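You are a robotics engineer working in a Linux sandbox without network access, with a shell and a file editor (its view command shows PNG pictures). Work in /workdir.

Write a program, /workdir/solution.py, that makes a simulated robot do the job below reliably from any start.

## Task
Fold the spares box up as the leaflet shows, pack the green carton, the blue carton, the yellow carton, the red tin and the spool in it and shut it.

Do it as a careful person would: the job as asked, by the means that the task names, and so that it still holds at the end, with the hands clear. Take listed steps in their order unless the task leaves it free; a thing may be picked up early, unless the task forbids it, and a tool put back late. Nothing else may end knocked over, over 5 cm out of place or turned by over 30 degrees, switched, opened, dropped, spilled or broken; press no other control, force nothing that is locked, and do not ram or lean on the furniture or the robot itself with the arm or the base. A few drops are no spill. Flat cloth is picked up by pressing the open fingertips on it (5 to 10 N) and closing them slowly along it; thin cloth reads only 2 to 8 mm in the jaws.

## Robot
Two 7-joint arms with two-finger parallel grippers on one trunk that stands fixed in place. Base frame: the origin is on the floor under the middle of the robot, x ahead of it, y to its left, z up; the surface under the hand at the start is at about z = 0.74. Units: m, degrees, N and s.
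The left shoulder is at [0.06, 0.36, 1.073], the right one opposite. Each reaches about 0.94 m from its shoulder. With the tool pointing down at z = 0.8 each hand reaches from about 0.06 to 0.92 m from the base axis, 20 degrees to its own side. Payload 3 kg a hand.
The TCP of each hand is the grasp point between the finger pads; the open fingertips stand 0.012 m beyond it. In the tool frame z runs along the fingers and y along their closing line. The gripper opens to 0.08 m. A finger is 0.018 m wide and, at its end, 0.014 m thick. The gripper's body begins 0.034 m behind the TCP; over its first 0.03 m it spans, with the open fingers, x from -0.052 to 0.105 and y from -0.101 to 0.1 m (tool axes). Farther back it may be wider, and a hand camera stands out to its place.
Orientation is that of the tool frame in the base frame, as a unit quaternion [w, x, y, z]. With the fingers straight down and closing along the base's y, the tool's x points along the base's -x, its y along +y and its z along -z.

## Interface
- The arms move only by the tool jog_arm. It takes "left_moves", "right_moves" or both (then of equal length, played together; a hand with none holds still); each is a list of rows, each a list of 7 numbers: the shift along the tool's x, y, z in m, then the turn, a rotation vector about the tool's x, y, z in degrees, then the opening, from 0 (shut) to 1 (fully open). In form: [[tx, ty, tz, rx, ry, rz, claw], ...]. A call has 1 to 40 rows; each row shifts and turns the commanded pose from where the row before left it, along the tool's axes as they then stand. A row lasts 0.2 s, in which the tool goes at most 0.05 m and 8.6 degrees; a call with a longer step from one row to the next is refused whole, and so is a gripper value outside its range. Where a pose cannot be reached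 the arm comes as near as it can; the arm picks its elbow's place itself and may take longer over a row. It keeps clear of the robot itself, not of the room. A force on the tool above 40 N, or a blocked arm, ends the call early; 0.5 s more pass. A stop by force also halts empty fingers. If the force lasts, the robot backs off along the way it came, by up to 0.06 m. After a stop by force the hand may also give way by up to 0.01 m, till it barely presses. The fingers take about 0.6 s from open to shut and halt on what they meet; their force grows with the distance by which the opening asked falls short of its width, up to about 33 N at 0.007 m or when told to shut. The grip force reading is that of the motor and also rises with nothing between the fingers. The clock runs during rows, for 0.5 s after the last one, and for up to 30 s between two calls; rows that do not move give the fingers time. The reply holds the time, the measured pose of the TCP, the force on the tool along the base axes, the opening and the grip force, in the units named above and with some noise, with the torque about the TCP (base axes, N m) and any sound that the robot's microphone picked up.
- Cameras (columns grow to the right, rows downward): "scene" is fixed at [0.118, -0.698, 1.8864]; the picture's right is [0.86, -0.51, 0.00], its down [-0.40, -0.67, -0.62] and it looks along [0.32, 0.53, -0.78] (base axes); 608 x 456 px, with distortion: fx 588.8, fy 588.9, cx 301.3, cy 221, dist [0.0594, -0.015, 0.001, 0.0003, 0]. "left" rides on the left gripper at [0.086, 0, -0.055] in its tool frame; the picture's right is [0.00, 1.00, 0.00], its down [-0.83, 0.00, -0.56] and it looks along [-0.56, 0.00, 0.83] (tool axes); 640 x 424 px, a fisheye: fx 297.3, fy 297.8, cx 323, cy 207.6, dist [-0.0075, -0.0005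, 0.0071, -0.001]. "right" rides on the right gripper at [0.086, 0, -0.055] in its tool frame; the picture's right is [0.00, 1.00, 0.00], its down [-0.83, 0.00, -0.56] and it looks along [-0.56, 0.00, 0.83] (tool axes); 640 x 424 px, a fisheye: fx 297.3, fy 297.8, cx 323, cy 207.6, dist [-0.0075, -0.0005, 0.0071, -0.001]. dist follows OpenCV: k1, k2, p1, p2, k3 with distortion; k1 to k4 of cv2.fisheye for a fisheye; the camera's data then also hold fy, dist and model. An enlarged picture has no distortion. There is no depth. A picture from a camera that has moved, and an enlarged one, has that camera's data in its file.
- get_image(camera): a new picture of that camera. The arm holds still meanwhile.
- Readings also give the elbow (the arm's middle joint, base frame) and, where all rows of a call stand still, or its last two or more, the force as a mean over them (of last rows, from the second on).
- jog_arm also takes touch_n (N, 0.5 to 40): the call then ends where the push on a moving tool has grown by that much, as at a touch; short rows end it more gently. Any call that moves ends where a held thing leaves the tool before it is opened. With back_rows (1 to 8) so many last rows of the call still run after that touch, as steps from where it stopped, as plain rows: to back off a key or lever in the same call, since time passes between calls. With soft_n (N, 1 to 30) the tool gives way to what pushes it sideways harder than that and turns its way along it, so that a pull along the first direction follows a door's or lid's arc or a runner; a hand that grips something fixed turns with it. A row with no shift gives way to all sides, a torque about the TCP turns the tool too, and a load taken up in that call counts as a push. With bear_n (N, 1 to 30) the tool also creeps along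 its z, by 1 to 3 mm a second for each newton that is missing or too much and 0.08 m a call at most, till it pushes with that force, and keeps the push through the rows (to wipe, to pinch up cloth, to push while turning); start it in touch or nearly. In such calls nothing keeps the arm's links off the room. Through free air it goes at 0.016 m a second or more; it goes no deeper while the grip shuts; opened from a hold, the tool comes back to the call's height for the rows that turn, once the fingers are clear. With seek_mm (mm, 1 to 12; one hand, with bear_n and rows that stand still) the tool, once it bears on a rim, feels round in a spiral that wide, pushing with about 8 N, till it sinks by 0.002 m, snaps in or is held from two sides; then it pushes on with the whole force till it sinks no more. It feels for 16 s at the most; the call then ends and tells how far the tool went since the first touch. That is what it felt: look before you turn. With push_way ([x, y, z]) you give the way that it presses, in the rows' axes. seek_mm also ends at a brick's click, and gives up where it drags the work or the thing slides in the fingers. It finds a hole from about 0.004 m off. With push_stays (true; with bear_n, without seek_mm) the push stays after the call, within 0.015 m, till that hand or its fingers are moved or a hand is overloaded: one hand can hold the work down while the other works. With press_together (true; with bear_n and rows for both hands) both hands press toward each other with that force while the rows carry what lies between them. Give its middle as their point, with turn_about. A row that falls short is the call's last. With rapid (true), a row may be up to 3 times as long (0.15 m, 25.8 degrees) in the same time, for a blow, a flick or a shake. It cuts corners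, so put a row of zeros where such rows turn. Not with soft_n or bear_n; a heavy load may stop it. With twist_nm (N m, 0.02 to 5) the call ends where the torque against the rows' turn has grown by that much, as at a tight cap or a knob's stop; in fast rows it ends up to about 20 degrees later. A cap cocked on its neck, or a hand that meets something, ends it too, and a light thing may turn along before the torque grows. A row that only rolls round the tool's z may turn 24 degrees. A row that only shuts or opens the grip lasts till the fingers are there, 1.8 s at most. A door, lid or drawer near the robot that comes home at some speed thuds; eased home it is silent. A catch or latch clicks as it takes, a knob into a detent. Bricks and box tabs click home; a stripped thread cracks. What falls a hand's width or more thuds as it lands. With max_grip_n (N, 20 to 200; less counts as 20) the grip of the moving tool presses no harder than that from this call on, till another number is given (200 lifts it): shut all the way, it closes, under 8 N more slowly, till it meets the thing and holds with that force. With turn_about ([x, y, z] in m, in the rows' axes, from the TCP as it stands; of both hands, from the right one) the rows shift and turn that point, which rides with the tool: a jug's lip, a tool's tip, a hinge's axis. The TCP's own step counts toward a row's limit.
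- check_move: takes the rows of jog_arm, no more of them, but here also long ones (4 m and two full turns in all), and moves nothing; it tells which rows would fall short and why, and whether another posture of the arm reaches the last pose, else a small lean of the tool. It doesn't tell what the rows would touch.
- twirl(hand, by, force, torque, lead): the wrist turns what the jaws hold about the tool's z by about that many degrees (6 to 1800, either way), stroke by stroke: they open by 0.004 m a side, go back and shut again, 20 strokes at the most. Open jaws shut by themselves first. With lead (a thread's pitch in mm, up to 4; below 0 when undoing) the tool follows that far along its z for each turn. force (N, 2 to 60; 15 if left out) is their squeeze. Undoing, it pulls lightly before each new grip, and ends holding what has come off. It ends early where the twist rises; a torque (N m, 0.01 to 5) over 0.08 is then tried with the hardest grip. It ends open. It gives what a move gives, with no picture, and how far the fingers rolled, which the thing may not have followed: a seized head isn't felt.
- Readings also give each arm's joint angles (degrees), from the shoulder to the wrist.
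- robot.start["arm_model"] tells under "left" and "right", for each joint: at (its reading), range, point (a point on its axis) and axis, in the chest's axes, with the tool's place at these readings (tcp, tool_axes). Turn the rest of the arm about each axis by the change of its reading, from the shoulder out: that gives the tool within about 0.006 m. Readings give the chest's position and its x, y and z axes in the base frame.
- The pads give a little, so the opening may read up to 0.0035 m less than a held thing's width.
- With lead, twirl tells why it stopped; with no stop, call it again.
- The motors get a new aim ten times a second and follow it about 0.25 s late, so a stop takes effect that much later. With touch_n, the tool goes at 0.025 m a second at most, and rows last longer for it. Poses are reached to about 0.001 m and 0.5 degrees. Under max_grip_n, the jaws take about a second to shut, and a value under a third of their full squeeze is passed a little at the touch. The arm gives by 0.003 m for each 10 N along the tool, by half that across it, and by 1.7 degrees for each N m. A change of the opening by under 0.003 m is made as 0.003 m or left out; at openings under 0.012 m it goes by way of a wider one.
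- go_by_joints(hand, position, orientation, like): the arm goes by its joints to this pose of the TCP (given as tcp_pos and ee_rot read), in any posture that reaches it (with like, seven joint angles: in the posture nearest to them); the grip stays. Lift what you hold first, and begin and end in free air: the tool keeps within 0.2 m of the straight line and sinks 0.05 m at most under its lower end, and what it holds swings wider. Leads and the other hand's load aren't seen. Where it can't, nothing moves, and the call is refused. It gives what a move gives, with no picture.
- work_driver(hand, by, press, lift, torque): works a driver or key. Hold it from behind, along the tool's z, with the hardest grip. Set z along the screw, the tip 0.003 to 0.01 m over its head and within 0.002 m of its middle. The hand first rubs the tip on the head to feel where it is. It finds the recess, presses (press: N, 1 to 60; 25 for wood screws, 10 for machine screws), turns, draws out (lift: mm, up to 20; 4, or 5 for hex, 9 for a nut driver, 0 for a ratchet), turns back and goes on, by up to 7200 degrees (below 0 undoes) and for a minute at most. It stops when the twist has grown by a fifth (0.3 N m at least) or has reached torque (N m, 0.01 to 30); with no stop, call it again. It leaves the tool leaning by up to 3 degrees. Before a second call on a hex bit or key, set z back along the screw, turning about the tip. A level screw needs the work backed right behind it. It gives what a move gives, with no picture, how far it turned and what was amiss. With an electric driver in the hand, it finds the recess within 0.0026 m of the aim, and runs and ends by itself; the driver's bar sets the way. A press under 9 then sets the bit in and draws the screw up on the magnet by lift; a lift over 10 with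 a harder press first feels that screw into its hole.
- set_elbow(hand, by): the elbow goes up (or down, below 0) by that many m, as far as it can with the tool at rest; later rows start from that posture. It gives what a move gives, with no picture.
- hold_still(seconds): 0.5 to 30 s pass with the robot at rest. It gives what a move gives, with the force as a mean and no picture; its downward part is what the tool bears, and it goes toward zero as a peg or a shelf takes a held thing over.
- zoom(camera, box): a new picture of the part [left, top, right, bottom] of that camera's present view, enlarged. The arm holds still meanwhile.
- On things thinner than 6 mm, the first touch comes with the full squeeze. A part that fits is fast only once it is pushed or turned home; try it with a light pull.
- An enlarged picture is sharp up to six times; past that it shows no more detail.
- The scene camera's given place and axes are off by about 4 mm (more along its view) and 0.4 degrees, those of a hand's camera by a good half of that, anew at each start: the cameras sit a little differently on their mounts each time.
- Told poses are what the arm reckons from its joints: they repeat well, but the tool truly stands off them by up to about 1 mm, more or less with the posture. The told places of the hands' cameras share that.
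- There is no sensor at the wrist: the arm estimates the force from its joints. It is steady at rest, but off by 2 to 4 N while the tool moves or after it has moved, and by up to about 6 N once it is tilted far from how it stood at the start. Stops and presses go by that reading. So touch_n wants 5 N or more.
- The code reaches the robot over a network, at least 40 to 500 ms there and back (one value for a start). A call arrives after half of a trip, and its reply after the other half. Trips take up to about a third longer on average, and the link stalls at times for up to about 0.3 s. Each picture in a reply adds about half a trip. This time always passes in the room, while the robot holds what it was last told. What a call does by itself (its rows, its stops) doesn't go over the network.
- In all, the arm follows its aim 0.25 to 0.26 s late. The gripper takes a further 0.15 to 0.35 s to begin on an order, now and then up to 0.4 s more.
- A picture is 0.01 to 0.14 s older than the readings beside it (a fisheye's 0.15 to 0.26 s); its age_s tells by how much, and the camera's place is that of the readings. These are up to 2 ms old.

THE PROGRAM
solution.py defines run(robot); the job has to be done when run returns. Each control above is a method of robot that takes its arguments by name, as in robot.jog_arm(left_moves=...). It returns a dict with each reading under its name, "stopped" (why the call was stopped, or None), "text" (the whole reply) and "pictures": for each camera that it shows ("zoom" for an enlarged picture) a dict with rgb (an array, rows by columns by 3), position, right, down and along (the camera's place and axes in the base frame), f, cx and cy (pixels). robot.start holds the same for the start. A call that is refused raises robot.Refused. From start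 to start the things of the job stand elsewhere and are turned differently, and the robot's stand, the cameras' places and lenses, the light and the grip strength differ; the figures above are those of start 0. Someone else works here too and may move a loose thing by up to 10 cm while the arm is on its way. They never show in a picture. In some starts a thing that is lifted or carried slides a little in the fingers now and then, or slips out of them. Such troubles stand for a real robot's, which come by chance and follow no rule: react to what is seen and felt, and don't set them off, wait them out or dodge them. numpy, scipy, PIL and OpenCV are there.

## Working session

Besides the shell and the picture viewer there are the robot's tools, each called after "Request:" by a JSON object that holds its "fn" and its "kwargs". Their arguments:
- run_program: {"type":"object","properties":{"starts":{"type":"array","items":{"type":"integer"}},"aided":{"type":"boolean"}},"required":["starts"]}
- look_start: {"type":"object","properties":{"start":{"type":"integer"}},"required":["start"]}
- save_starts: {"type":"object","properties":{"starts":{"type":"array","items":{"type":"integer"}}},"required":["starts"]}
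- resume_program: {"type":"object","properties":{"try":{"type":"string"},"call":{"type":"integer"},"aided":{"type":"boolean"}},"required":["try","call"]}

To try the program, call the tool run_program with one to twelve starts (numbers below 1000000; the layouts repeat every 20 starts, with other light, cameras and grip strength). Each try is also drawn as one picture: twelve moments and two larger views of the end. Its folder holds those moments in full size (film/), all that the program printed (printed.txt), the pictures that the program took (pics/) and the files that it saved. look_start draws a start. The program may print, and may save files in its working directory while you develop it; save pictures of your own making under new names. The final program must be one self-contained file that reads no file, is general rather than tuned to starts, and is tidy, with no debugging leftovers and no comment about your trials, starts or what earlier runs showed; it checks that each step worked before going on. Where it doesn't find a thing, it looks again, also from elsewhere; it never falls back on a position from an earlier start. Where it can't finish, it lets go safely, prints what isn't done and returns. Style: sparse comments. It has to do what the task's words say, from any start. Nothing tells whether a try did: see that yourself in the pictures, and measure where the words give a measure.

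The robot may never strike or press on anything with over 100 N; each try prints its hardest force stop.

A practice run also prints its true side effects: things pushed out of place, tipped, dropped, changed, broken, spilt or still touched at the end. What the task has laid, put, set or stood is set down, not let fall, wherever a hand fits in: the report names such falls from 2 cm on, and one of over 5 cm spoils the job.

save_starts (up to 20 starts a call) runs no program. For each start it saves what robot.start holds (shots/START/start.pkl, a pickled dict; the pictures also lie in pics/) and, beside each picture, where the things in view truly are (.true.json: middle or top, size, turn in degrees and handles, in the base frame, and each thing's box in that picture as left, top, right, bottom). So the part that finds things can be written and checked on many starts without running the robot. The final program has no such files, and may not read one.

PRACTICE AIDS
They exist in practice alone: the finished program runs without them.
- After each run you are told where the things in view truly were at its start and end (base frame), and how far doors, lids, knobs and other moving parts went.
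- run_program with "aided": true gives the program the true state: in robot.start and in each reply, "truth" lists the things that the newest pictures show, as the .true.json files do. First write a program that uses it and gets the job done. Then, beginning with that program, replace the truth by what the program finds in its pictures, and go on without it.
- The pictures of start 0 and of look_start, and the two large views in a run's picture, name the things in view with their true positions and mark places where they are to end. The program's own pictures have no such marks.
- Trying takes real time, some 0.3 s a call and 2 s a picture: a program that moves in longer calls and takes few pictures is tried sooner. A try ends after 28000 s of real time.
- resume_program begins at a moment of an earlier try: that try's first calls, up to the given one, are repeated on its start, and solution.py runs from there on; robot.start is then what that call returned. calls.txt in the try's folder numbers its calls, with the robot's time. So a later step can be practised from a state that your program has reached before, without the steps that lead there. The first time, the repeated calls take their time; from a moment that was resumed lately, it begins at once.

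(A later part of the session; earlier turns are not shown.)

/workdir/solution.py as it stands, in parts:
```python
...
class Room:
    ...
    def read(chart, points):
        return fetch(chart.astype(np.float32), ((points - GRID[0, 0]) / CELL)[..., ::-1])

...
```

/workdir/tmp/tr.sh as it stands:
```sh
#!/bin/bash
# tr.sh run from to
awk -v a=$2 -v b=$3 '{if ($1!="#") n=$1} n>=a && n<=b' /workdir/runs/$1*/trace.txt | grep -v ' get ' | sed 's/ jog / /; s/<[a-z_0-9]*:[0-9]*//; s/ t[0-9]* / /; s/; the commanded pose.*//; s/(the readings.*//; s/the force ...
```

Request:
{"fn": "resume_program", "kwargs": {"try": "095_start96", "call": 543, "aided": true}}

```text
start 96: the program ran to its end; ended at 3353 s after 1484 calls; force stops 0; side effects: sp nuts was dropped, not set down; yellow carton was let fall 6 cm into its place; picture: runs/106_start96/film.png
truly, at the start (base frame, m): spares box middle [0.488, 0.143, 0.741], turned -173.0 degrees; green carton middle [0.415, 0.556, 0.757], turned 47.0 degrees; spares box inside top [0.488, 0.141, 0.743], turned -173.0 degrees; blue carton middle [0.473, 0.501, 0.757], turned 47.0 degrees; yellow carton middle [0.528, 0.45, 0.756], turned 47.0 degrees; red tin middle [0.479, -0.349, 0.755], turned -166.0 degrees; spool middle [0.455, -0.251, 0.756], turned -166.0 degrees; spares box leaflet middle [0.808, 0.058, 0.873], turned -89.0 degrees; grey spares tray middle [0.47, 0.505, 0.747], turned 47.0 degrees; spares box left lid wing middle [0.614, -0.021, 0.741], turned to 0.0 degrees (shut 90.0, open 0.0); spares box inner wall middle [0.47, 0.282, 0.741], turned to -0.0 degrees (shut 90.0, open 0.0); spares box left back ear middle [0.612, 0.068, 0.741], turned to 0.0 degrees (shut 90.0,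 open 0.0); spares box wall top middle [0.473, 0.258, 0.741], turned to -0.0 degrees (shut 90.0, open 0.0); spares box lid middle [0.511, -0.032, 0.741], turned to -0.0 degrees (shut 90.0, open 0.0); spares box right front ear middle [0.364, 0.22, 0.741], turned to -0.0 degrees (shut 90.0, open 0.0); spares box front wall middle [0.477, 0.233, 0.741], turned to -0.0 degrees (shut 90.0, open 0.0)
truly, at the end (base frame, m): spares box middle [0.492, 0.195, 0.741], turned 161.0 degrees; green carton middle [0.422, 0.574, 0.757], turned 60.0 degrees; spares box inside top [0.491, 0.193, 0.743], turned 161.0 degrees; blue carton middle [0.445, 0.17, 0.761], turned -19.0 degrees; yellow carton middle [0.519, 0.144, 0.755], turned -19.0 degrees; red tin middle [0.461, 0.231, 0.754], turned -172.0 degrees; spool middle [0.54, 0.209, 0.755], turned -148.0 degrees; spares box wall top middle [0.514, 0.257, 0.785], turned to 86.6 degrees (shut 90.0, open 0.0); spares box left front ear middle [0.575, 0.236, 0.764], turned to 89.5 degrees (shut 90.0, open 0.0); spares box inner wall middle [0.512, 0.253, 0.764], turned to 92.4 degrees (shut 90.0, open 0.0); spares box front wall middle [0.515, 0.26, 0.763], turned to 89.3 degrees (shut 90.0, open 0.0); spares box left side middle [0.579, 0.164, 0.763], turned to 88.8 degrees (shut 90.0, open 0.0); spares box left back ear middle [0.533, 0.108, 0.763], turned to 83.3 degrees (shut 90.0, open 0.0); spares box right front ear middle [0.453, 0.278, 0.763], turned to 89.5 degrees (shut 90.0, open 0.0); spares box back wall middle [0.463, 0.113, 0.753], turned to 33.5 degrees (shut 90.0, open 0.0); spares box right side middle [0.405, 0.225, 0.763], turned to 88.9 degrees (shut 90.0, open 0.0)
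truly, parts that move: spares box left lid wing turns from 90 (shut) to 0 (open) degrees: 0 at the start, 0 to 165.6 on the way, 89 at the end; spares box inner wall turns from 90 (shut) to 0 (open) degrees: -0 at the start, -0 to 108.7 on the way, 92.4 at the end; spares box left back ear turns from 90 (shut) to 0 (open) degrees: 0 at the start, -27.9 to 157.9 on the way, 83.3 at the end; spares box wall top turns from 90 (shut) to 0 (open) degrees: -0 at the start, -0.2 to 97.3 on the way, 86.6 at the end; spares box lid turns from 90 (shut) to 0 (open) degrees: -0 at the start, -0.1 to 24.7 on the way, 8.3 at the end; spares box right front ear turns from 90 (shut) to 0 (open) degrees: -0 at the start, -41.6 to 158.8 on the way, 89.5 at the end; spares box front wall turns from 90 (shut) to 0 (open) degrees: -0 at the start, -0.1 to 90.9 on the way, 89.3 at the end; spares box back wall turns from 90 (shut) to 0 (open) degrees: -0 at the start, -0.2 to 37.7 on the way, 33.5 at the end
DROP blue carton [ 50. -11.  76.] -20
pack: dropped
594 find blue carton 1 (48, 36, 26) local [ 52. -18.   0.] err [-0.8  1.8] -1 z16 tilt0
pack: the blue carton was missed
622 find blue carton 1 (48, 36, 26) local [ 52. -19.   0.] err [-0.3  0.8] -1 z16 tilt0
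690 find blue carton 1 (48, 36, 26) local [ 50. -16.   0.] err [-0.6  0.5] 0 z16 tilt0
DROP blue carton [ 56. -34.  76.] -50
pack: dropped
774 find blue carton 1 (48, 26, 36) local [ 58. -35.   0.] err [-0.1  1.8] -0 z21 tilt90
pack: the blue carton was missed
804 find blue carton 1 (48, 26, 36) local [ 58. -35.   0.] err [-0.2  1.9] -0 z21 tilt90
873 find blue carton 1 (48, 26, 36) local [ 54. -29.   0.] err [0.1 0.8] 0 z21 tilt90
pack: the blue carton was missed
901 find blue carton 1 (48, 26, 36) local [ 54. -29.   0.] err [0.1 1. ] 0 z21 tilt90
pack: the blue carton was missed
928 find blue carton 1 (48, 26, 36) local [ 54. -29.   0.] err [-0.1  0.9] 0 z21 tilt90
974 find blue carton 1 (48, 26, 36) local [ 49. -26.   0.] err [1.  0.4] -1 z21 tilt90
pack: the blue carton was missed
1000 find blue carton 1 (48, 26, 36) local [ 51. -26.   0.] err [-0.2  1. ] -1 z21 tilt90
pack: the blue carton was missed
1027 find blue carton 1 (48, 26, 36) local [ 51. -26.   0.] err [0.  0.8] -1 z21 tilt90
1075 find blue carton 1 (48, 26, 36) local [ 49. -24.   0.] err [0.  1.2] -1 z21 tilt90
DROP yellow carton [   6. -115.   76.] -20
pack: dropped
1201 find yellow carton 2 (40, 24, 32) local [  32. -152.    0.] err [0.  1.4] 1 z16 tilt90
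DROP yellow carton [-42.  39.  73.] -50
pack: dropped
1238 find yellow carton 1 (40, 32, 24) local [-41.  45.   0.] err [-0.3  1.2] -0 z15 tilt0
1308 find yellow carton 1 (40, 32, 24) local [-39.  43.   0.] err [-0.6  2. ] -0 z15 tilt0
DROP red tin [-125.  171.  150.] -70
pack: dropped
1485 find red tin 3 (44, 22, 44) local [-85. 342.   0.] err [-1.3  0.7] -30 z22 tilt86
DROP red tin [ 33. -10.  76.] 0
pack: dropped
1592 find red tin 1 (44, 44, 22) local [34. -9.  0.] err [-1.3  1.4] 4 z14 tilt180
DROP spool [-125.   -9.   76.] -70
pack: dropped
1776 find spool 3 (42, 42, 24) local [-240.  -47.    0.] err [-1.3  0.9] -60 z12 tilt0
DROP spool [-125.   -9.   76.] 0
pack: dropped
1934 find spool 3 (42, 42, 24) local [-236.  -48.    0.] err [-1.1  1.6] -51 z12 tilt0
GAVE UP could not pack the green carton
```

```bash
cd /workdir; tmp/tr.sh 106_start96 594 720 200 | grep -E "#|pick|draw_clear|set_down" | cut -c1-190 | head -30; echo; tmp/tr.sh 106_start96 1238 1420 200 | grep -E "#|pick|draw_clear|set_down" | cut -c1-190 | head -50
```

```text
   # find blue carton 1 (48, 36, 26) local [ 52. -18.   0.] err [-0.8  1.8] -1 z16 tilt0
595 pick:1568 l[53.1,-18.3,80.1] e[0.9,0.1,0.1] F[3,2,1] g58 | box[-0,2,0]
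596 pick:1569 l[53.0,-17.2,56.1] e[0.8,1.2,26.1] F[2,2,3] g58 | box[-0,2,0] STOP stopped in row 2 (left hand): changed by as much as was asked
597 pick:1572 l[52.8,-18.6,57.9] e[-0.2,-1.5,-0.2] F[3,1,0] g58 | box[-0,2,0]
598 pick:1573 l[52.8,-18.4,58.0] e[-0.2,-1.2,-0.1] F[3,1,0] g0 | box[-0,2,0]
599 pick:1577 l[52.8,-18.4,58.0] e[-0.2,-1.2,-0.1] F[3,1,0] g58 | box[-0,2,0]
   # look 2 fit 0.52  err [ 0.2  2.  -0.4] []
   # find blue carton 1 (48, 36, 26) local [ 52. -19.   0.] err [-0.3  0.8] -1 z16 tilt0
   # slide [491. 198. 161.] [499.  76. 158.]
   # look 2 fit 0.51  err [ 0.   1.2 -0.5] []
   # confirm 0.49 [1.1 0.3 0. ]
667 draw_clear:1554 l[47.6,-17.7,68.5] e[0.3,0.9,0.1] F[3,-1,1] g0 | box[-0,1,0]
668 draw_clear:1555 l[48.1,-17.1,43.4] e[0.8,1.5,6.0] F[3,0,-1] g0 | box[-0,1,0] STOP stopped in row 1 (left hand): changed by as much as was asked
669 draw_clear:1556 l[27.3,1.8,43.5] e[-0.8,-1.1,0.6] F[2,-1,0] g0 | box[-1,1,0]
   # look 2 fit 0.51  err [ 0.2  2.  -0.2] []
   # find blue carton 1 (48, 36, 26) local [ 50. -16.   0.] err [-0.6  0.5] 0 z16 tilt0
691 pick:1568 l[51.0,-16.1,73.5] e[0.6,-0.5,0.5] F[4,0,0] g46 | box[-1,2,0]
692 pick:1569 l[51.9,-15.6,24.3] e[1.5,-0.0,1.3] F[3,2,2] g46 | box[1,-1,-1]
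693 pick:1572 l[51.9,-15.6,24.3] e[1.5,-0.0,1.3] F[3,2,1] g46 | box[1,-1,-1]
694 pick:1573 l[52.0,-15.6,23.8] e[1.6,0.0,0.8] F[3,1,1] g36 | box[-1,1,0]
   # route 50,-16,76,-168 68,-65,76,-149 86,-114,76,-129 103,-163,44,-110 121,-212,44,-90 139,-261,44,-70 156,-311,59,-51 174,-360,59,-31
698 set_down:1592 l[184.4,-384.6,24.9] e[1.5,-0.3,4.4] F[3,0,2] g36 | box[-1,1,0] STOP stopped in row 2 (left hand): changed by as much as was asked
699 set_down:1598 l[184.4,-384.6,24.9] e[0.0,0.0,0.0] F[3,1,1] g54 | box[-1,1,0]
700 set_down:1599 l[184.5,-384.3,74.7] e[0.1,0.4,-0.2] F[4,0,0] g54 | box[-1,1,0]
   # look 2 fit 0.51  err [-0.   1.8 -0.4] []
   # slide [499.  78. 158.] [492. 195. 161.]

   # find yellow carton 1 (40, 32, 24) local [-41.  45.   0.] err [-0.3  1.2] -0 z15 tilt0
   # slide [492. 195. 161.] [499.  80. 161.]
   # look 2 fit 0.51  err [-0.3  1.8 -0. ] []
   # confirm 0.41 [ 0.3 -1.7  0. ]
1284 draw_clear:1554 r[-37.6,44.6,66.6] e[-1.0,-0.3,0.2] F[-1,-1,0] g0 | box[-1,2,0]
1285 draw_clear:1555 r[-36.5,44.6,41.5] e[0.0,-0.2,6.1] F[0,1,1] g0 | box[-1,2,0] STOP stopped in row 1 (right hand): changed by as much as was asked
1286 draw_clear:1556 r[-17.1,24.2,41.6] e[-0.6,-0.4,0.6] F[-1,1,-1] g0 | box[-1,2,0]
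   # look 2 fit 0.51 fbe=85 err [-0.3  2.2  0.2] []
   # find yellow carton 1 (40, 32, 24) local [-39.  43.   0.] err [-0.6  2. ] -0 z15 tilt0
1309 pick:1568 l[-38.9,42.8,72.5] e[-0.3,-0.2,-0.5] F[3,0,0] g50 | box[-1,2,-0]
1310 pick:1569 l[-39.0,42.4,22.6] e[-0.3,-0.7,-0.4] F[1,0,0] g50 | box[-1,2,-0]
1311 pick:1572 l[-39.0,42.5,22.9] e[-0.4,-0.6,-0.1] F[1,0,0] g50 | box[-1,2,-0]
1312 pick:1573 l[-39.0,42.4,22.8] e[-0.3,-0.7,-0.2] F[1,0,0] g40 | box[-1,1,-0]
   # route -39,43,73,-91 -17,-24,76,-80 5,-91,76,-69 27,-158,44,-58 49,-225,44,-47 70,-292,44,-36 92,-359,44,-25
1316 set_down:1592 l[92.2,-360.1,24.0] e[-0.0,-0.9,3.5] F[4,-1,2] g40 | box[-1,1,-0] STOP stopped in row 2 (left hand): changed by as much as was asked
1317 set_down:1598 l[92.2,-360.1,24.0] e[0.0,0.0,0.0] F[4,0,2] g58 | box[-1,1,-0]
1318 set_down:1599 l[92.7,-359.5,74.0] e[0.5,0.6,0.0] F[2,0,0] g58 | box[-1,1,-0]
   # look 2 fit 0.50  err [-0.3  1.3  0.1] []
   # slide [500.  81. 161.] [492. 195. 161.]
   # look 2 fit 0.52  err [-0.6  2.   0.2] []
   # find blue carton 1 (48, 26, 36) local [35. 38.  0.] err [0.4 1.1] 1 z21 tilt90
   # find yellow carton 1 (40, 32, 24) local [  46. -253.    0.] err [0.5 1.2] -0 z16 tilt0
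1367 pick:1568 l[46.6,-252.4,73.6] e[0.6,0.5,0.6] F[3,1,0] g66 | box[-1,2,-0]
1368 pick:1569 l[46.6,-252.6,23.6] e[0.5,0.3,0.6] F[3,-1,0] g66 | box[-1,2,-0]
1369 pick:1572 l[46.6,-252.7,23.7] e[0.6,0.2,0.7] F[3,-1,0] g66 | box[-1,2,-0]
1370 pick:1573 l[46.6,-252.7,23.7] e[0.6,0.2,0.7] F[3,-1,0] g40 | box[-1,2,-0]
   # route 46,-253,44,-25 27,-191,44,-38 9,-130,76,-52 -10,-69,76,-66 -28,-7,76,-80
   # confirm 0.36 [1.2 0.  0. ]
1375 set_down:1592 l[-42.3,39.0,22.7] e[-0.3,-0.0,2.2] F[3,-1,1] g40 | box[-0,2,-0] STOP stopped in row 3 (left hand): changed by as much as was asked
1376 set_down:1598 l[-42.4,39.0,22.7] e[-0.1,0.1,0.0] F[3,-1,1] g46 | box[-1,1,-0]
1377 set_down:1599 l[-41.9,39.1,72.5] e[0.4,0.1,-0.2] F[1,0,0] g46 | box[-1,1,-0]
   # look 2 fit 0.52  err [-0.2  1.9  0. ] []
   # find blue carton 1 (48, 26, 36) local [36. 39.  0.] err [0.2 1.1] -0 z21 tilt90
   # find yellow carton 1 (40, 32, 24) local [-43.  38.   0.] err [0.7 0.7] -0 z15 tilt0
   # find red tin 1 (44, 44, 22) local [-163.  519.    0.] err [0.4 2.1] -23 z15 tilt0
1417 pick:1568 r[-162.5,517.9,73.0] e[0.7,-1.0,0.0] F[-1,1,-1] g70 | box[-1,2,-0]
1418 pick:1569 r[-162.5,518.0,23.4] e[0.6,-0.9,0.4] F[-1,-1,0] g70 | box[-1,2,-0]
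1419 pick:1572 r[-162.4,518.0,23.3] e[0.8,-1.0,0.3] F[-1,-1,0] g70 | box[-1,2,-0]
1420 pick:1573 r[-162.4,518.0,23.5] e[0.8,-1.0,0.5] F[-1,-1,0] g43 | box[-1,2,-0]
   # route -163,519,44,40 -152,454,59,54 -141,388,59,69 -130,323,44,83 -125,250,149,90 -125,171,150,90 -125,91,140,90 -125,12,76,90 -89,-28,76,90 -16,-28,76,90
```

```bash
cd /workdir && cat build.sh && cat src/m_job.py && cat src/n_main.py && wc -l src/*.py
```

```text
#!/bin/bash
# ./build.sh dev 'RESUME' 'main body'   |   ./build.sh
cd /workdir
if [ "$1" = dev ]; then
  cat src/[a-m]_*.py src/z_dev.py > solution.py
  printf '\nRESUME = %s\nTRIES = %s\ndef main(job):\n    %s\n' "${2:-None}" "${TRIES:-2}" "${3:-job.work()}" >> solution.py
else cat src/[a-n]_*.py > solution.py; fi
python3 -c "import solution"


class Job(Packer):
    seated, stand = False, None
    to_do = ('fold the walls', 'fold up the lid', 'pack the things', 'shut the lid')

    def step(self, what, stance, panel, done, act, tries=4):
        """Looks, acts and looks again until the step is seen to be done."""
        for attempt in range(tries + 1):
            try:
                self.look(stance, panel if attempt else None)
                if done():
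                    return
                if attempt < tries:
                    act()
            except Trouble as trouble:
                print(f'{what}: {trouble}')
                self.withdraw()
        raise Trouble(f'could not {what}')

    def withdraw(self):
        for hand in sorted(HANDS, key=lambda hand: hand == self.arms.pressing[0]):
            with suppress(Trouble):
                if self.arms.gap(hand) < 15:
                    self.arms.grip(hand, 25)
                self.arms.release(hand, 25)
            with suppress(Trouble):
                away = vec(0, 30 * SIDE[hand], 60, 0, 0, 0) * (self.arms.pose[hand][2] < 300)
                self.arms.go(hand, eased(hand, self.arms.pose[hand] + away))

    def make_room(self, *stages):
        for _ in range(3):
            goal = better_place(self.room, stages, self.box, self.folds)
            if goal is None:
                return
            try:
                self.slide(goal)
            except Trouble as trouble:
                print(f'slide the box: {trouble}')
                self.withdraw()
            self.look(LID_UP if self.folds['back'] > 10 else (-90,))

    def fold_walls(self):
        folds = self.folds
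        self.make_room('sides', 'near ears', 'far ears', 'front')
        for name in ('near side', 'far side'):
            self.step(f'raise the {name}', (0,), name, lambda: folds[name] > 68, lambda: self.raise_side(name))
        for name in EARS:
            self.make_room(*['near ears'] * ('near' in name), 'far ears', 'front')
            self.step(f'turn in the {name}', (-90,), name, lambda: folds[name] > 72, lambda: self.turn_ear(name))
        self.make_room('front')
        self.step('raise the front wall', (-90,), 'front', lambda: folds['front'] > 22, self.raise_front)
        self.close_front()

    def close_front(self):
        folds = self.folds
        self.step('roll the front wall', (-90,), 'front',
                  lambda: folds['front'] > 80 and folds['top'] + folds['inner'] > 165, self.roll_front)
        self.step('seat the front wall', (-90,), 'front', lambda: self.seated, self.seat_front)
        folds.update(dict.fromkeys(WALLED, 89.5))
        self.loose = [name for name in self.loose if name not in WALLED]

    def fold_lid(self):
        folds = self.folds
        self.make_room('wings', 'lid')
        for name in ('far wing', 'near wing'):
            self.step(f'raise the {name}', (0, 160), name, lambda: folds[name] > 35, lambda: self.raise_wing(name))
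            self.step(f'crease the {name}', (0, 160), name, lambda: folds[name] > 77, lambda: self.crease_wing(name))
        self.make_room('lid')
        self.step('fold the flap', (-90, 120), 'flap', lambda: folds['flap'] > 40, self.raise_flap)
        self.step('raise the back wall', (-90, 90, 240), 'back', lambda: folds['back'] > 18, self.raise_lid)

    def next_to_pack(self):
        """The first thing that is not seen in its slot, with the hand above it; one that fell comes first."""
        self.look(LID_UP)
        if self.is_aside() and not any(thing.astray for thing in self.things):
            self.slide(self.stand)
            self.look(LID_UP)
        for thing in sorted(self.things, key=lambda thing: not thing.astray):
            if self.is_packed(thing) and not thing.tumbled:
                if self.spot_near(thing, self.views, 40) and self.is_packed(thing):
                    continue
            self.find(thing)
            if not self.is_packed(thing):
                return thing

    def fill(self):
        self.stand = self.box
        for _ in range(30):
            try:
                thing = self.next_to_pack()
                if thing is None:
                    return
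                if self.is_inside(thing) and thing.misses % 3 == 2:
                    self.make_room('corners')
                    self.draw_clear(thing)
                else:
                    self.stow(thing)
            except Trouble as trouble:
                print(f'pack: {trouble}')
                self.withdraw()
                if max(thing.misses for thing in self.things) > 15:
                    break
        left_out = [f'the {thing.name}' for thing in self.things if not self.is_packed(thing)]
        raise Trouble('could not pack ' + ', '.join(left_out))

    def shut(self):
        def attempt():
            self.make_room('lid')
            self.shut_lid()

        self.step('shut the lid', LID_UP, 'back', lambda: self.folds['back'] + self.folds['lid'] > 174, attempt)

    def work(self):
        for stage in (self.fold_walls, self.fold_lid, self.fill, self.shut):
            stage()
            self.to_do = self.to_do[1:]


def run(robot):
    job = Job(robot)
    try:
        job.survey()
        job.work()
    except Trouble as trouble:
        print(f'Not done: {trouble}. Still to do: {", ".join(job.to_do)}.')
        job.withdraw()
    for hand in HANDS:
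        with suppress(Trouble):
            job.arms.park(hand)
  288 src/a_base.py
  109 src/b_model.py
   49 src/c_view.py
  229 src/d_fit.py
   43 src/e_room.py
   96 src/f_things.py
  104 src/g_plan.py
  108 src/h_eyes.py
  370 src/j_folder.py
  239 src/k_packer.py
  117 src/m_job.py
   13 src/n_main.py
  146 src/z_dev.py
 1911 total
```

```bash
cd /workdir && cat src/k_packer.py
```

```text
OVER_WALLS = 78.
LID_UP = (-90, 70, 240)


def hand_room(poses, points, length=9, depth=12):
    """For the parts of an upright hand with its load: how far each point lies beside them, and how far under them."""
    offset, half = points - poses[:, None, :3], poses[:, 5:] / 2
    x, y = (dot(offset[..., :2], unit(poses[:, 3:4] + turn)) for turn in (0, 90))
    parts = ((0, length, half + 14, -depth), (0, 9, half + 25, 12), (0, 20, 103, 34), (30, 82, 30, 44), (0, 55, 55, 100))
    return (np.array([np.maximum(abs(x - middle) - along, abs(y) - across) for middle, along, across, _ in parts]),
            np.array([bottom - offset[..., 2] for *_, bottom in parts]))


def raised(poses, points, margin, *load):
    """The poses, lifted as far as they must be to pass over the points."""
    beside, under = hand_room(poses, points, *load)
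    lifts = np.maximum(margin - under, 0).max((0, 2), where=beside < margin, initial=0)
    return poses + np.outer(lifts, (0, 0, 1, 0, 0, 0))


class Packer(Folder):
    """The hand work on the things."""

    def porter(self, thing):
        return HANDS[int(thing.home[1] < self.box.origin[1])]

    def slot(self, thing):
        """Cartons and round things make two rows, with the long carton between them."""
        row = self.box.mirror * (-1 if thing.round else 1)
        return vec(thing.across, 2.5 + row * (2 if thing.long else 52.5 - thing.upright[1] / 2), 0)

    def is_packed(self, thing):
        """Until the long carton is in, the others have to leave its lane free."""
        x, y, _ = self.box.local(vec(*thing.place[:2], 0)) - self.slot(thing)
        if thing.astray or thing.size[2] > 38:
            return False
        if thing.long or self.is_packed(self.things[-1]):
            return np.hypot(x, y) < 14
        return abs(x) < 4 and abs(y) < 6 and (thing.round or abs(wrap(thing.place[2] - self.box.place[2], 180)) < 8)

    def is_aside(self):
        """Whether the box has left the place where it is packed."""
        ends = (0, -WALL_Y, 0), (0, LID_Y, 0)
        return abs(self.box.world(ends) - self.stand.world(ends)).max() > 35

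    def obstacles(self, thing):
        points = np.vstack([self.box.world(box_edges(self.folds)), *(other.outline() for other in self.others(thing))])
        return points[points[:, 2] > 8]

    def lid_top(self):
        return box_edges(self.folds)[:, 2].max()

    def awkward(self, hand, poses):
        """How far each upright pose is from being in easy reach and clear of tall things."""
        hull = placed(HAND_HULL, poses[:, [0, 1, 3]], 1)
        room = self.room.read(self.room.tall, hull[..., :2]) + 0.3 * (poses[:, 2:3] - hull[..., 2])
        margins = room.min(1) - 12, slack(hand, poses[:, :3], vec(0, 0, -1)) - 8, 135 - abs(wrist_turn(hand, poses))
        return np.maximum(np.negative(margins), 0).sum(0)

    def grasp(self, thing):
        """The grasp that leaves the hand most room, and the thing's width in it; after misses, others get their turn."""
        hand, (a, b, height) = self.porter(thing), thing.size
        turns, spares, lifts = map(np.ravel, np.meshgrid(range(0, 360, 15 if a == b else 90), (26, 10), (0, 7)))
        widths = np.where(turns % 180, a, b)
        poses = np.array([(*thing.place[:2], max(23, height - 25) + lift, thing.place[2] + turn, 0, min(OPEN, gap))
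                          for turn, gap, lift in zip(turns, widths + spares, lifts)])
        points = np.vstack([self.obstacles(thing), self.room.rims])
        room = np.minimum(np.maximum(*hand_room(poses, points)).min((0, 2)), (poses[:, 5] - widths) / 2)
        easy = vec(*self.box.origin, self.box.heading(90 if hand == self.hand(LID) else -90))
        cost = self.awkward(hand, poses) + 0.02 * abs(wrist_turn(hand, poses) - wrist_turn(hand, easy))
        cost += lifts / 2 - np.minimum(2 * room, room / 4 + 1.5) + 6 * (widths != (b if a > 60 else a))
        best = np.argmin(cost + np.random.default_rng(thing.misses).uniform(0, min(3 * thing.misses, 15), len(cost)))
        return poses[best], widths[best]

    def hover(self, thing, height, aside=0):
        """A pose from which the camera looks straight down on the thing, or from beside its glare."""
        hand, easy = self.porter(thing), self.grasp(thing)[0]
        poses = np.array([(*thing.place[:2] - (69 - aside) * unit(h), height, h, 0, OPEN) for h in range(0, 360, 15)])
        poses = raised(poses, self.obstacles(thing), 30)
        cost = self.awkward(hand, poses - 55 * np.pad(unit(poses[:, 3]), ((0, 0), (0, 4)))) + self.awkward(hand, poses)
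        cost += 0.1 * (poses[:, 2] + abs(wrist_turn(hand, poses) - wrist_turn(hand, easy)))
        return poses[np.argmin(cost)] + (0, 0, 0, 0, -15, 0)

    def route(self, thing, start, goal, *load):
        """Poses that keep as low as they can, straight or along a side of the box."""
        hand, points = self.porter(thing), self.obstacles(thing)
        ys = [np.clip(self.box.local(pose[:3])[1], -110, 290) for pose in (start, goal)]
        detours = [[self.box.pose((x, y, 0), heading) for y in ys]
                   for x in (-210, -160, -125, 160) for heading in range(0, 360, 90)]
        routes = []
        for stops in [[]] + detours:
            stops = np.array([unwound(hand, start, stop) for stop in (start, *stops, goal)])
            stops[:, 2], stops[:, 4:] = min(start[2], goal[2]), (0, goal[5])
            counts = np.linalg.norm(np.diff(stops, axis=0) * (1, 1, 0, 3, 0, 0), axis=1).astype(int) // 20 + 1
            poses = np.vstack([np.linspace(*leg, endpoint=False) for leg in zip(stops, stops[1:], counts)] + [stops[-1]])
            poses = raised(poses, points, 11, *load)
            poses[:, 2] = ndimage.maximum_filter1d(poses[:, 2], 3)
            risk = 8 * (self.awkward(hand, poses) + 2) ** 2 + 12 * np.maximum(80 - self.room.support(poses), 0)
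            routes.append((np.sum(risk + poses[:, 2] ** 2 / 90), poses))
        return min(routes, key=lambda route: route[0])[1]

    def uncover(self, thing):
        """Slides the box away from a thing that lies under its lid or close to a wall; tells whether it did."""
        edges = self.box.world(box_edges(self.folds))
        room = min(np.linalg.norm(edges[:, :2] - thing.place[:2], axis=1) - 0.35 * edges[:, 2])
        goal = room < 15 and not self.is_inside(thing, 10) and place_away(self.room, thing.place, self.box, self.folds)
        if goal:
            thing.tumbled = thing.astray = True
            self.slide(goal)
            self.look(LID_UP)
        return bool(goal)

    def search_round(self, thing):
        views = self.overview(540, 260, 340, 10) + self.overview()
        self.arms.park(self.hand(FRONT))
        under_lid = self.views_from({self.hand(LID): self.box.pose((0, 290, 200), 90)})
        self.search_table(views + under_lid, [thing])
        self.uncover(thing)

    def find(self, thing):
        """Looks down on a thing; where it is gone, looks round from higher up."""
        arms, hand, aside = self.arms, self.porter(thing), 0
        for attempt in range(7):
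            across = max(-SIDE[hand] * place[1] for place in (thing.place, self.box.place))
            arms.park(other_hand(hand), out=np.clip(330 + across, 430, 650))
            with suppress(Trouble):  # a view from short of that pose may do
                arms.fly({hand: self.hover(thing, 110, aside)}, self.lid_top() + 35, wait=2)
            was = thing.place
            if self.spot_near(thing, [self.snap(hand)], 130):
                if np.linalg.norm(thing.place[:2] - was[:2]) < (12 if thing.tumbled else 40) and not self.uncover(thing):
                    return
                continue
            thing.tumbled |= attempt > 1
            if attempt or not self.spot_near(thing, self.views_from({hand: self.hover(thing, 260)}), 240):
                self.search_round(thing)
            aside = 45 * (not aside and np.linalg.norm(thing.place[:2] - was[:2]) < 25)
        thing.misses += 5
        raise Trouble(f'the {thing.name} was not found')

    def holds(self, hand):
        return self.arms.gap(hand) > 15 > self.arms.pose[hand][5]

    def draw_clear(self, thing):
        """Draws a thing by its top out of a corner where no finger fits beside it, while the box is held down."""
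        arms, place = self.arms, self.box.local(vec(*thing.place[:2], 0)) + (0, 0, thing.size[2] + CARD)
        role = FRONT if place[0] > 0 else LID
        hand, way = self.hand(role), -20 * np.sign(place) * (1, 1, 0)

        def at(height):
            return self.box.pose(place + (0, 0, height), 180 * role, 20, 0, 9)

        thing.misses += 1
        for each in HANDS:
            arms.park(each)
        self.hold(1 - role, (-96 * cos(180 * role), -10, 42), 180 - 180 * role, 20, 16, 0, at(110))
        arms.go(hand, at(25))
        arms.go(hand, at(-6), touch_n=5)
        arms.go(hand, arms.pose[hand] + (*(self.box.axes @ way)[:2], -0.5, 0, 0, 0), step=3, wait=2)
        self.let_go(role)
        self.let_go(1 - role)

    def pick(self, thing):
        """Grips the thing; tells its width and whether it sits in the fingers as it has to go into the box."""
        arms, hand = self.arms, self.porter(thing)
        pose, width = self.grasp(thing)
        above = pose + (0, 0, 50, 0, 0, 0)
        thing.misses += 1
        if min(np.linalg.norm(place[:2] - SHOULDER[hand][:2]) for place in (pose, thing.home)) < 348:
            arms.rearrange(hand, ELBOW_UP)
        arms.go(hand, *self.route(thing, arms.pose[hand], above), above)
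        met = arms.go(hand, pose, touch_n=8)
        if met and not thing.astray:
            raise Trouble(f'the fingers met something beside the {thing.name}')
        arms.go(hand, arms.shifted(hand, 2 * met))
        arms.grip(hand, 0, wait=3)
        fits = abs(arms.gap(hand) + 1.5 - width) < 5
        with_rim = 1 < min((arms.gap(hand) - side for side in thing.upright), key=abs) < 4 and thing.misses < 4
        if with_rim or not (fits or thing.astray and self.holds(hand)):
            arms.grip(hand, pose[5])
            raise Trouble(f'the {thing.name} was missed')
        return arms.gap(hand) + 1.5, fits and not met and thing.size[2] < 38 and width == thing.size[thing.long]

    def carry(self, thing, goal, width, depth):
        arms, hand = self.arms, self.porter(thing)
        start = arms.shifted(hand, max(0, depth + 24 - arms.pose[hand][2]))
        poses = self.route(thing, start, vec(*goal[:5], width), np.hypot(*thing.size[:2]) / 2, depth) * (1, 1, 1, 1, 1, 0)
        arms.go(hand, vec(*start[:2], poses[0, 2], *start[3:]), step=15)
        arms.go(hand, *poses, vec(*goal[:2], max(goal[2], poses[-1, 2]), *goal[3:]), step=25)

    def set_down(self, thing, poses, width, highest=np.inf):
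        """Lowers the load at the first of the poses where it gets all the way down, and lets go of it."""
        arms, hand = self.arms, self.porter(thing)
        for pose in poses:
            arms.go(hand, vec(*pose[:2], *arms.pose[hand][2:]), pose, touch_n=6)
            if arms.position(hand)[2] < highest:
                break
            arms.go(hand, arms.shifted(hand, 8))
        else:
            raise Trouble(f'the {thing.name} met something on its way down')
        arms.grip(hand, min(OPEN, width + (4 if highest < np.inf else 16)))
        arms.go(hand, arms.shifted(hand, 50), step=15)
        thing.astray, thing.misses = False, 0

    def put_back(self, thing, width, depth):
        """Takes the load to where it first lay; a thing that stands on end is tipped over there."""
        arms, hand, tall = self.arms, self.porter(thing), thing.size[2] > 38
        towards = bearing(thing.home[:2] - SHOULDER[hand][:2])
        heading = towards + (60 if hand == 'left' else -60) if tall else thing.home[2]
        self.carry(thing, vec(*thing.home[:2], depth + 30, heading, 0, 0), width, depth)
        arms.go(hand, arms.pose[hand] + (0, 0, 0, 0, -45 * tall, 0))
        self.set_down(thing, [vec(*thing.home[:2], 20.5, *arms.pose[hand][3:])], width)

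    def stow(self, thing):
        arms, hand = self.arms, self.porter(thing)
        heading = 90 if hand == self.hand(LID) else -90
        if not (thing.tumbled or self.is_inside(thing, 60)):
            thing.home = self.grasp(thing)[0][[0, 1, 3]]
        width, ready = self.pick(thing)
        depth = min(arms.pose[hand][2], max(23, thing.size[2] - 25) + 8) - 3
        try:
            if not ready or thing.astray and (self.is_inside(thing) or self.is_aside()):
                return self.put_back(thing, width, depth)
            try:
                self.carry(thing, self.box.pose(self.slot(thing) + (0, 0, OVER_WALLS - 12), heading, 0, 0), width, depth)
                self.move_box(self.confirm(hand))
                tries = [self.box.pose(self.slot(thing) + (x, 0, 8.5), heading, 0, 0) for x in (0, -2.5, 2.5)]
                self.set_down(thing, tries, width, 37)
            except Trouble:
                arms.go(hand, arms.pose[hand], wait=3)
                if self.holds(hand):
                    self.put_back(thing, width, depth)
                raise
        except Slip:
            thing.tumbled = thing.astray = True
            raise
        finally:
            thing.place = vec(*arms.position(hand)[:2], arms.pose[hand][3] + 90 * (not thing.long))
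```

```bash
cd /workdir && sed -i 's/        for _ in range(30):\n            try:/X/' src/m_job.py && python3 - <<'E'
import re
p='src/m_job.py'
s=open(p).read()
s=s.replace("        self.stand = self.box\n        for _ in range(30):","        self.stand = self.box\n        for _ in range(50):")
open(p,'w').write(s)
E
./build.sh && diff old/final_v1.py solution.py | head -150; wc -l solution.py; grep -n "open(\|truth\|RESUME\|savez\|imwrite" solution.py
```

```text
11c11
< from scipy import ndimage, optimize
---
> from scipy import ndimage
208,209c208,209
<     def park(self, hand, heading=None):
<         self.cross({hand: vec(430, 430 * SIDE[hand], 270, heading or self.pose[hand][3], 0, self.pose[hand][5])})
---
>     def park(self, hand, heading=None, out=430):
>         self.cross({hand: vec(430, out * SIDE[hand], 270, heading or self.pose[hand][3], 0, self.pose[hand][5])})
220a221
>             rise = (np.hypot(up, out) * cos(SWING) - up) * cos(slope)
222c223
<                 self.reply = self.robot.set_elbow(hand=hand, by=float((np.hypot(up, out) * cos(SWING) - up) * cos(slope) / 1000))
---
>                 self.reply = self.robot.set_elbow(hand=hand, by=float(rise / 1000))
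310c311,312
<                 ('side', 'floor', (SIDE_X, 0), (1, 0), [(SIDE_X, -EAR_Y), (133.3, -EAR_Y), (133.3, EAR_Y), (SIDE_X, EAR_Y)]),
---
>                 ('side', 'floor', (SIDE_X, 0), (1, 0),
>                  [(SIDE_X, -EAR_Y), (133.3, -EAR_Y), (133.3, EAR_Y), (SIDE_X, EAR_Y)]),
403c405
<     """One picture of a hand's camera; `mount` is that camera's own turn and shift, `table` the bare table's tones in it."""
---
>     """One picture of a hand's camera; `mount` is that camera's own turn and shift, `table` the bare table's tones."""
467c469,470
<         line = np.where(cut, (width > 0.8) & (steep < 0.5), (abs(bend) < 8) & (panel >= beyond) & (face > 0) & (width > 1.2))
---
>         line = np.where(cut, (width > 0.8) & (steep < 0.5),
>                         (abs(bend) < 8) & (panel >= beyond) & (face > 0) & (width > 1.2))
480c483,484
<         self.answers = self.measure(run, reach, *(a[keep, None] for a in (line, cut | slot, np.clip(width, 0, 7), contrast)))
---
>         looks = line, cut | slot, np.clip(width, 0, 7), contrast
>         self.answers = self.measure(run, reach, *(part[keep, None] for part in looks))
516c520,521
<             change = np.linalg.solve(slopes.T * weight @ slopes + np.diag(prior), slopes.T * weight @ found - prior * so_far)
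---
>             weighted = slopes.T * weight
>             change = np.linalg.solve(weighted @ slopes + np.diag(prior), weighted @ found - prior * so_far)
543,544c548,549
<         slopes = [np.column_stack([place_slopes(t, frame, folds)] + [t.shift(frame, {**folds, name: folds[name] + 1}) for name in hinges])
<                   for t in traces]
---
>         bent = [{**folds, name: folds[name] + 1} for name in hinges]
>         slopes = [np.column_stack([place_slopes(t, frame, folds)] + [t.shift(frame, b) for b in bent]) for t in traces]
569c574,575
<                 for total in np.arange(0, 185, 2.5) for a in range(0, 91, 10) if 0 <= total - a <= 1.2 * a + 10 and total - a < 97]
---
>                 for total in np.arange(0, 185, 2.5) for a in range(0, 91, 10)
>                 if 0 <= total - a <= 1.2 * a + 10 and total - a < 97]
590c596
<     """Agreement, place and angles of the box, of which one panel may have been moved and the loose ones may have shifted."""
---
>     """Agreement, place and angles of the box; one panel may have been moved, and the loose ones may have shifted."""
684d689
<         ys = np.arange(-400, 400, 8.)
686c691,693
<         self.edge = max(lines, key=lambda line: np.mean(np.minimum(self.read(rise, np.stack([line[0] + line[1] * ys, ys], -1)), 1)))
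---
>         ys = np.arange(-400, 400, 8.)
>         scores = [np.minimum(self.read(rise, np.stack([x + slope * ys, ys], -1)), 1).mean() for x, slope in lines]
>         self.edge = lines[np.argmax(scores)]
816,819c823,828
<     'near ears': ((116, 160), [(FRONT, (144, -88, 8), -42, 14), (FRONT, (98, 0, 75), -90, 0), (FRONT, (0, -145, 3), -90, 10),
<                                (LID, (144, 88, 8), 42, 14), (LID, (98, 0, 75), 90, 0), (LID, (0, 145, 3), 90, 10)]),
<     'far ears': ((106, 160), [(FRONT, (-144, -88, 8), 222, 14), (FRONT, (-98, 0, 75), -90, 0), (FRONT, (0, -145, 3), -90, 10),
<                               (LID, (-144, 88, 8), 138, 14), (LID, (-98, 0, 75), 90, 0), (LID, (0, 145, 3), 90, 10)]),
---
>     'near ears': ((116, 160), [(FRONT, (144, -88, 8), -42, 14), (LID, (144, 88, 8), 42, 14),
>                                (FRONT, (98, 0, 75), -90, 0), (LID, (98, 0, 75), 90, 0),
>                                (FRONT, (0, -145, 3), -90, 10), (LID, (0, 145, 3), 90, 10)]),
>     'far ears': ((106, 160), [(FRONT, (-144, -88, 8), 222, 14), (LID, (-144, 88, 8), 138, 14),
>                               (FRONT, (-98, 0, 75), -90, 0), (LID, (-98, 0, 75), 90, 0),
>                               (FRONT, (0, -145, 3), -90, 10), (LID, (0, 145, 3), 90, 10)]),
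824c833,834
<     'corners': ((106, 124), [(LID, (-88, -10, 44), 180, 20), (LID, (-55, -35, 30), 180, 20), (FRONT, (88, -10, 44), 0, 20)]),
---
>     'corners': ((106, 124), [(LID, (-88, -10, 44), 180, 20), (LID, (-55, -35, 30), 180, 20),
>                              (FRONT, (88, -10, 44), 0, 20)]),
829,830c839,840
< HAND_HULL = np.array([(x, s * y, z) for s in (1, -1) for x, y, z in
<                       ((9, 54, 12), (-9, 54, 12), (9, 25, 12), (9, 65, -21), (20, 103, -34), (95, 16, -48), (112, 16, -66))], float)
---
> HAND_HALF = (9, 54, 12), (-9, 54, 12), (9, 25, 12), (9, 65, -21), (20, 103, -34), (95, 16, -48), (112, 16, -66)
> HAND_HULL = np.array([(x, s * y, z) for s in (1, -1) for x, y, z in HAND_HALF], float)
886c896,897
<     cost = need + 0.03 * np.linalg.norm(steps * (1, 1, 3), axis=1) + 0.03 * strain(room, stages[0], places, box.mirror, folds, 20)
---
>     cost = need + 0.03 * np.linalg.norm(steps * (1, 1, 3), axis=1)
>     cost += 0.03 * strain(room, stages[0], places, box.mirror, folds, 20)
904c915,916
<         cost += strain(room, 'aside', places, box.mirror, folds) + np.maximum(40 - distances[:, edges[:, 2] < 30].min(1), 0) ** 2
---
>         cost += strain(room, 'aside', places, box.mirror, folds)
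>         cost += np.maximum(40 - distances[:, edges[:, 2] < 30].min(1), 0) ** 2
929c941,942
<         view = View(hand, self.robot.get_image(camera=hand)['pictures'][hand], self.mounts[hand], self.table[hand], arms.gap(hand))
---
>         picture = self.robot.get_image(camera=hand)['pictures'][hand]
>         view = View(hand, picture, self.mounts[hand], self.table[hand], arms.gap(hand))
1072c1085,1086
<                 point = length * unit(angle) + 1.5 * unit(angle - 90) - np.interp(angle, (10, 80), (6, 9)) * unit(90 - lean)
---
>                 overlap = np.interp(angle, (10, 80), (6, 9))
>                 point = length * unit(angle) + 1.5 * unit(angle - 90) - overlap * unit(90 - lean)
1169,1170c1183,1184
<         hand = self.hand(role)
<         self.hold(1 - role, (0, -sy * 145, CARD), -sy * 90, 10, 22, other=self.box.pose((sx * 30, sy * 110, 170), sy * 90, 0, gap))
---
>         hand, watch = self.hand(role), self.box.pose((sx * 30, sy * 110, 170), sy * 90, 0, gap)
>         self.hold(1 - role, (0, -sy * 145, CARD), -sy * 90, 10, 22, other=watch)
1226c1240,1241
<         path = [(47, 86), (55, 100), (62, 114), (69, 128), (76, 141), (80, 160), (82, 180), (83, 195), (84, 210), (85, 225)]
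---
>         path = [(47, 86), (55, 100), (62, 114), (69, 128), (76, 141),
>                 (80, 160), (82, 180), (83, 195), (84, 210), (85, 225)]
1236c1251
<         """Squeezes the inner wall upright, then guides it lightly while the hand's heel drives the tabs into their slots."""
---
>         """Squeezes the inner wall upright, then guides it while the hand's heel drives the tabs into their slots."""
1306c1321,1322
<         arms.grip(hand, 0)
---
>         with suppress(Trouble):  # the pinch may jolt the holding hand
>             arms.grip(hand, 0)
1399c1415,1416
<     return poses + np.outer(np.maximum(margin - under, 0).max((0, 2), where=beside < margin, initial=0), (0, 0, 1, 0, 0, 0))
---
>     lifts = np.maximum(margin - under, 0).max((0, 2), where=beside < margin, initial=0)
>     return poses + np.outer(lifts, (0, 0, 1, 0, 0, 0))
1444c1461
<         turns, spares, lifts = (axis.ravel() for axis in np.meshgrid(range(0, 360, 15 if a == b else 90), (26, 10), (0, 7)))
---
>         turns, spares, lifts = map(np.ravel, np.meshgrid(range(0, 360, 15 if a == b else 90), (26, 10), (0, 7)))
1469c1486,1487
<         detours = [[self.box.pose((x, y, 0), heading) for y in ys] for x in (-210, -160, -125, 160) for heading in range(0, 360, 90)]
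---
>         detours = [[self.box.pose((x, y, 0), heading) for y in ys]
>                    for x in (-210, -160, -125, 160) for heading in range(0, 360, 90)]
1474,1475c1492,1493
<             poses = np.vstack([np.linspace(a, b, int(np.linalg.norm((b - a) * (1, 1, 0, 3, 0, 0)) / 20) + 1, endpoint=False)
<                                for a, b in zip(stops, stops[1:])] + [stops[-1]])
---
>             counts = np.linalg.norm(np.diff(stops, axis=0) * (1, 1, 0, 3, 0, 0), axis=1).astype(int) // 20 + 1
>             poses = np.vstack([np.linspace(*leg, endpoint=False) for leg in zip(stops, stops[1:], counts)] + [stops[-1]])
1504,1505c1522,1525
<             arms.park(other_hand(hand))
<             arms.fly({hand: self.hover(thing, 110, aside)}, self.lid_top() + 35, wait=2)
---
1765 solution.py
```

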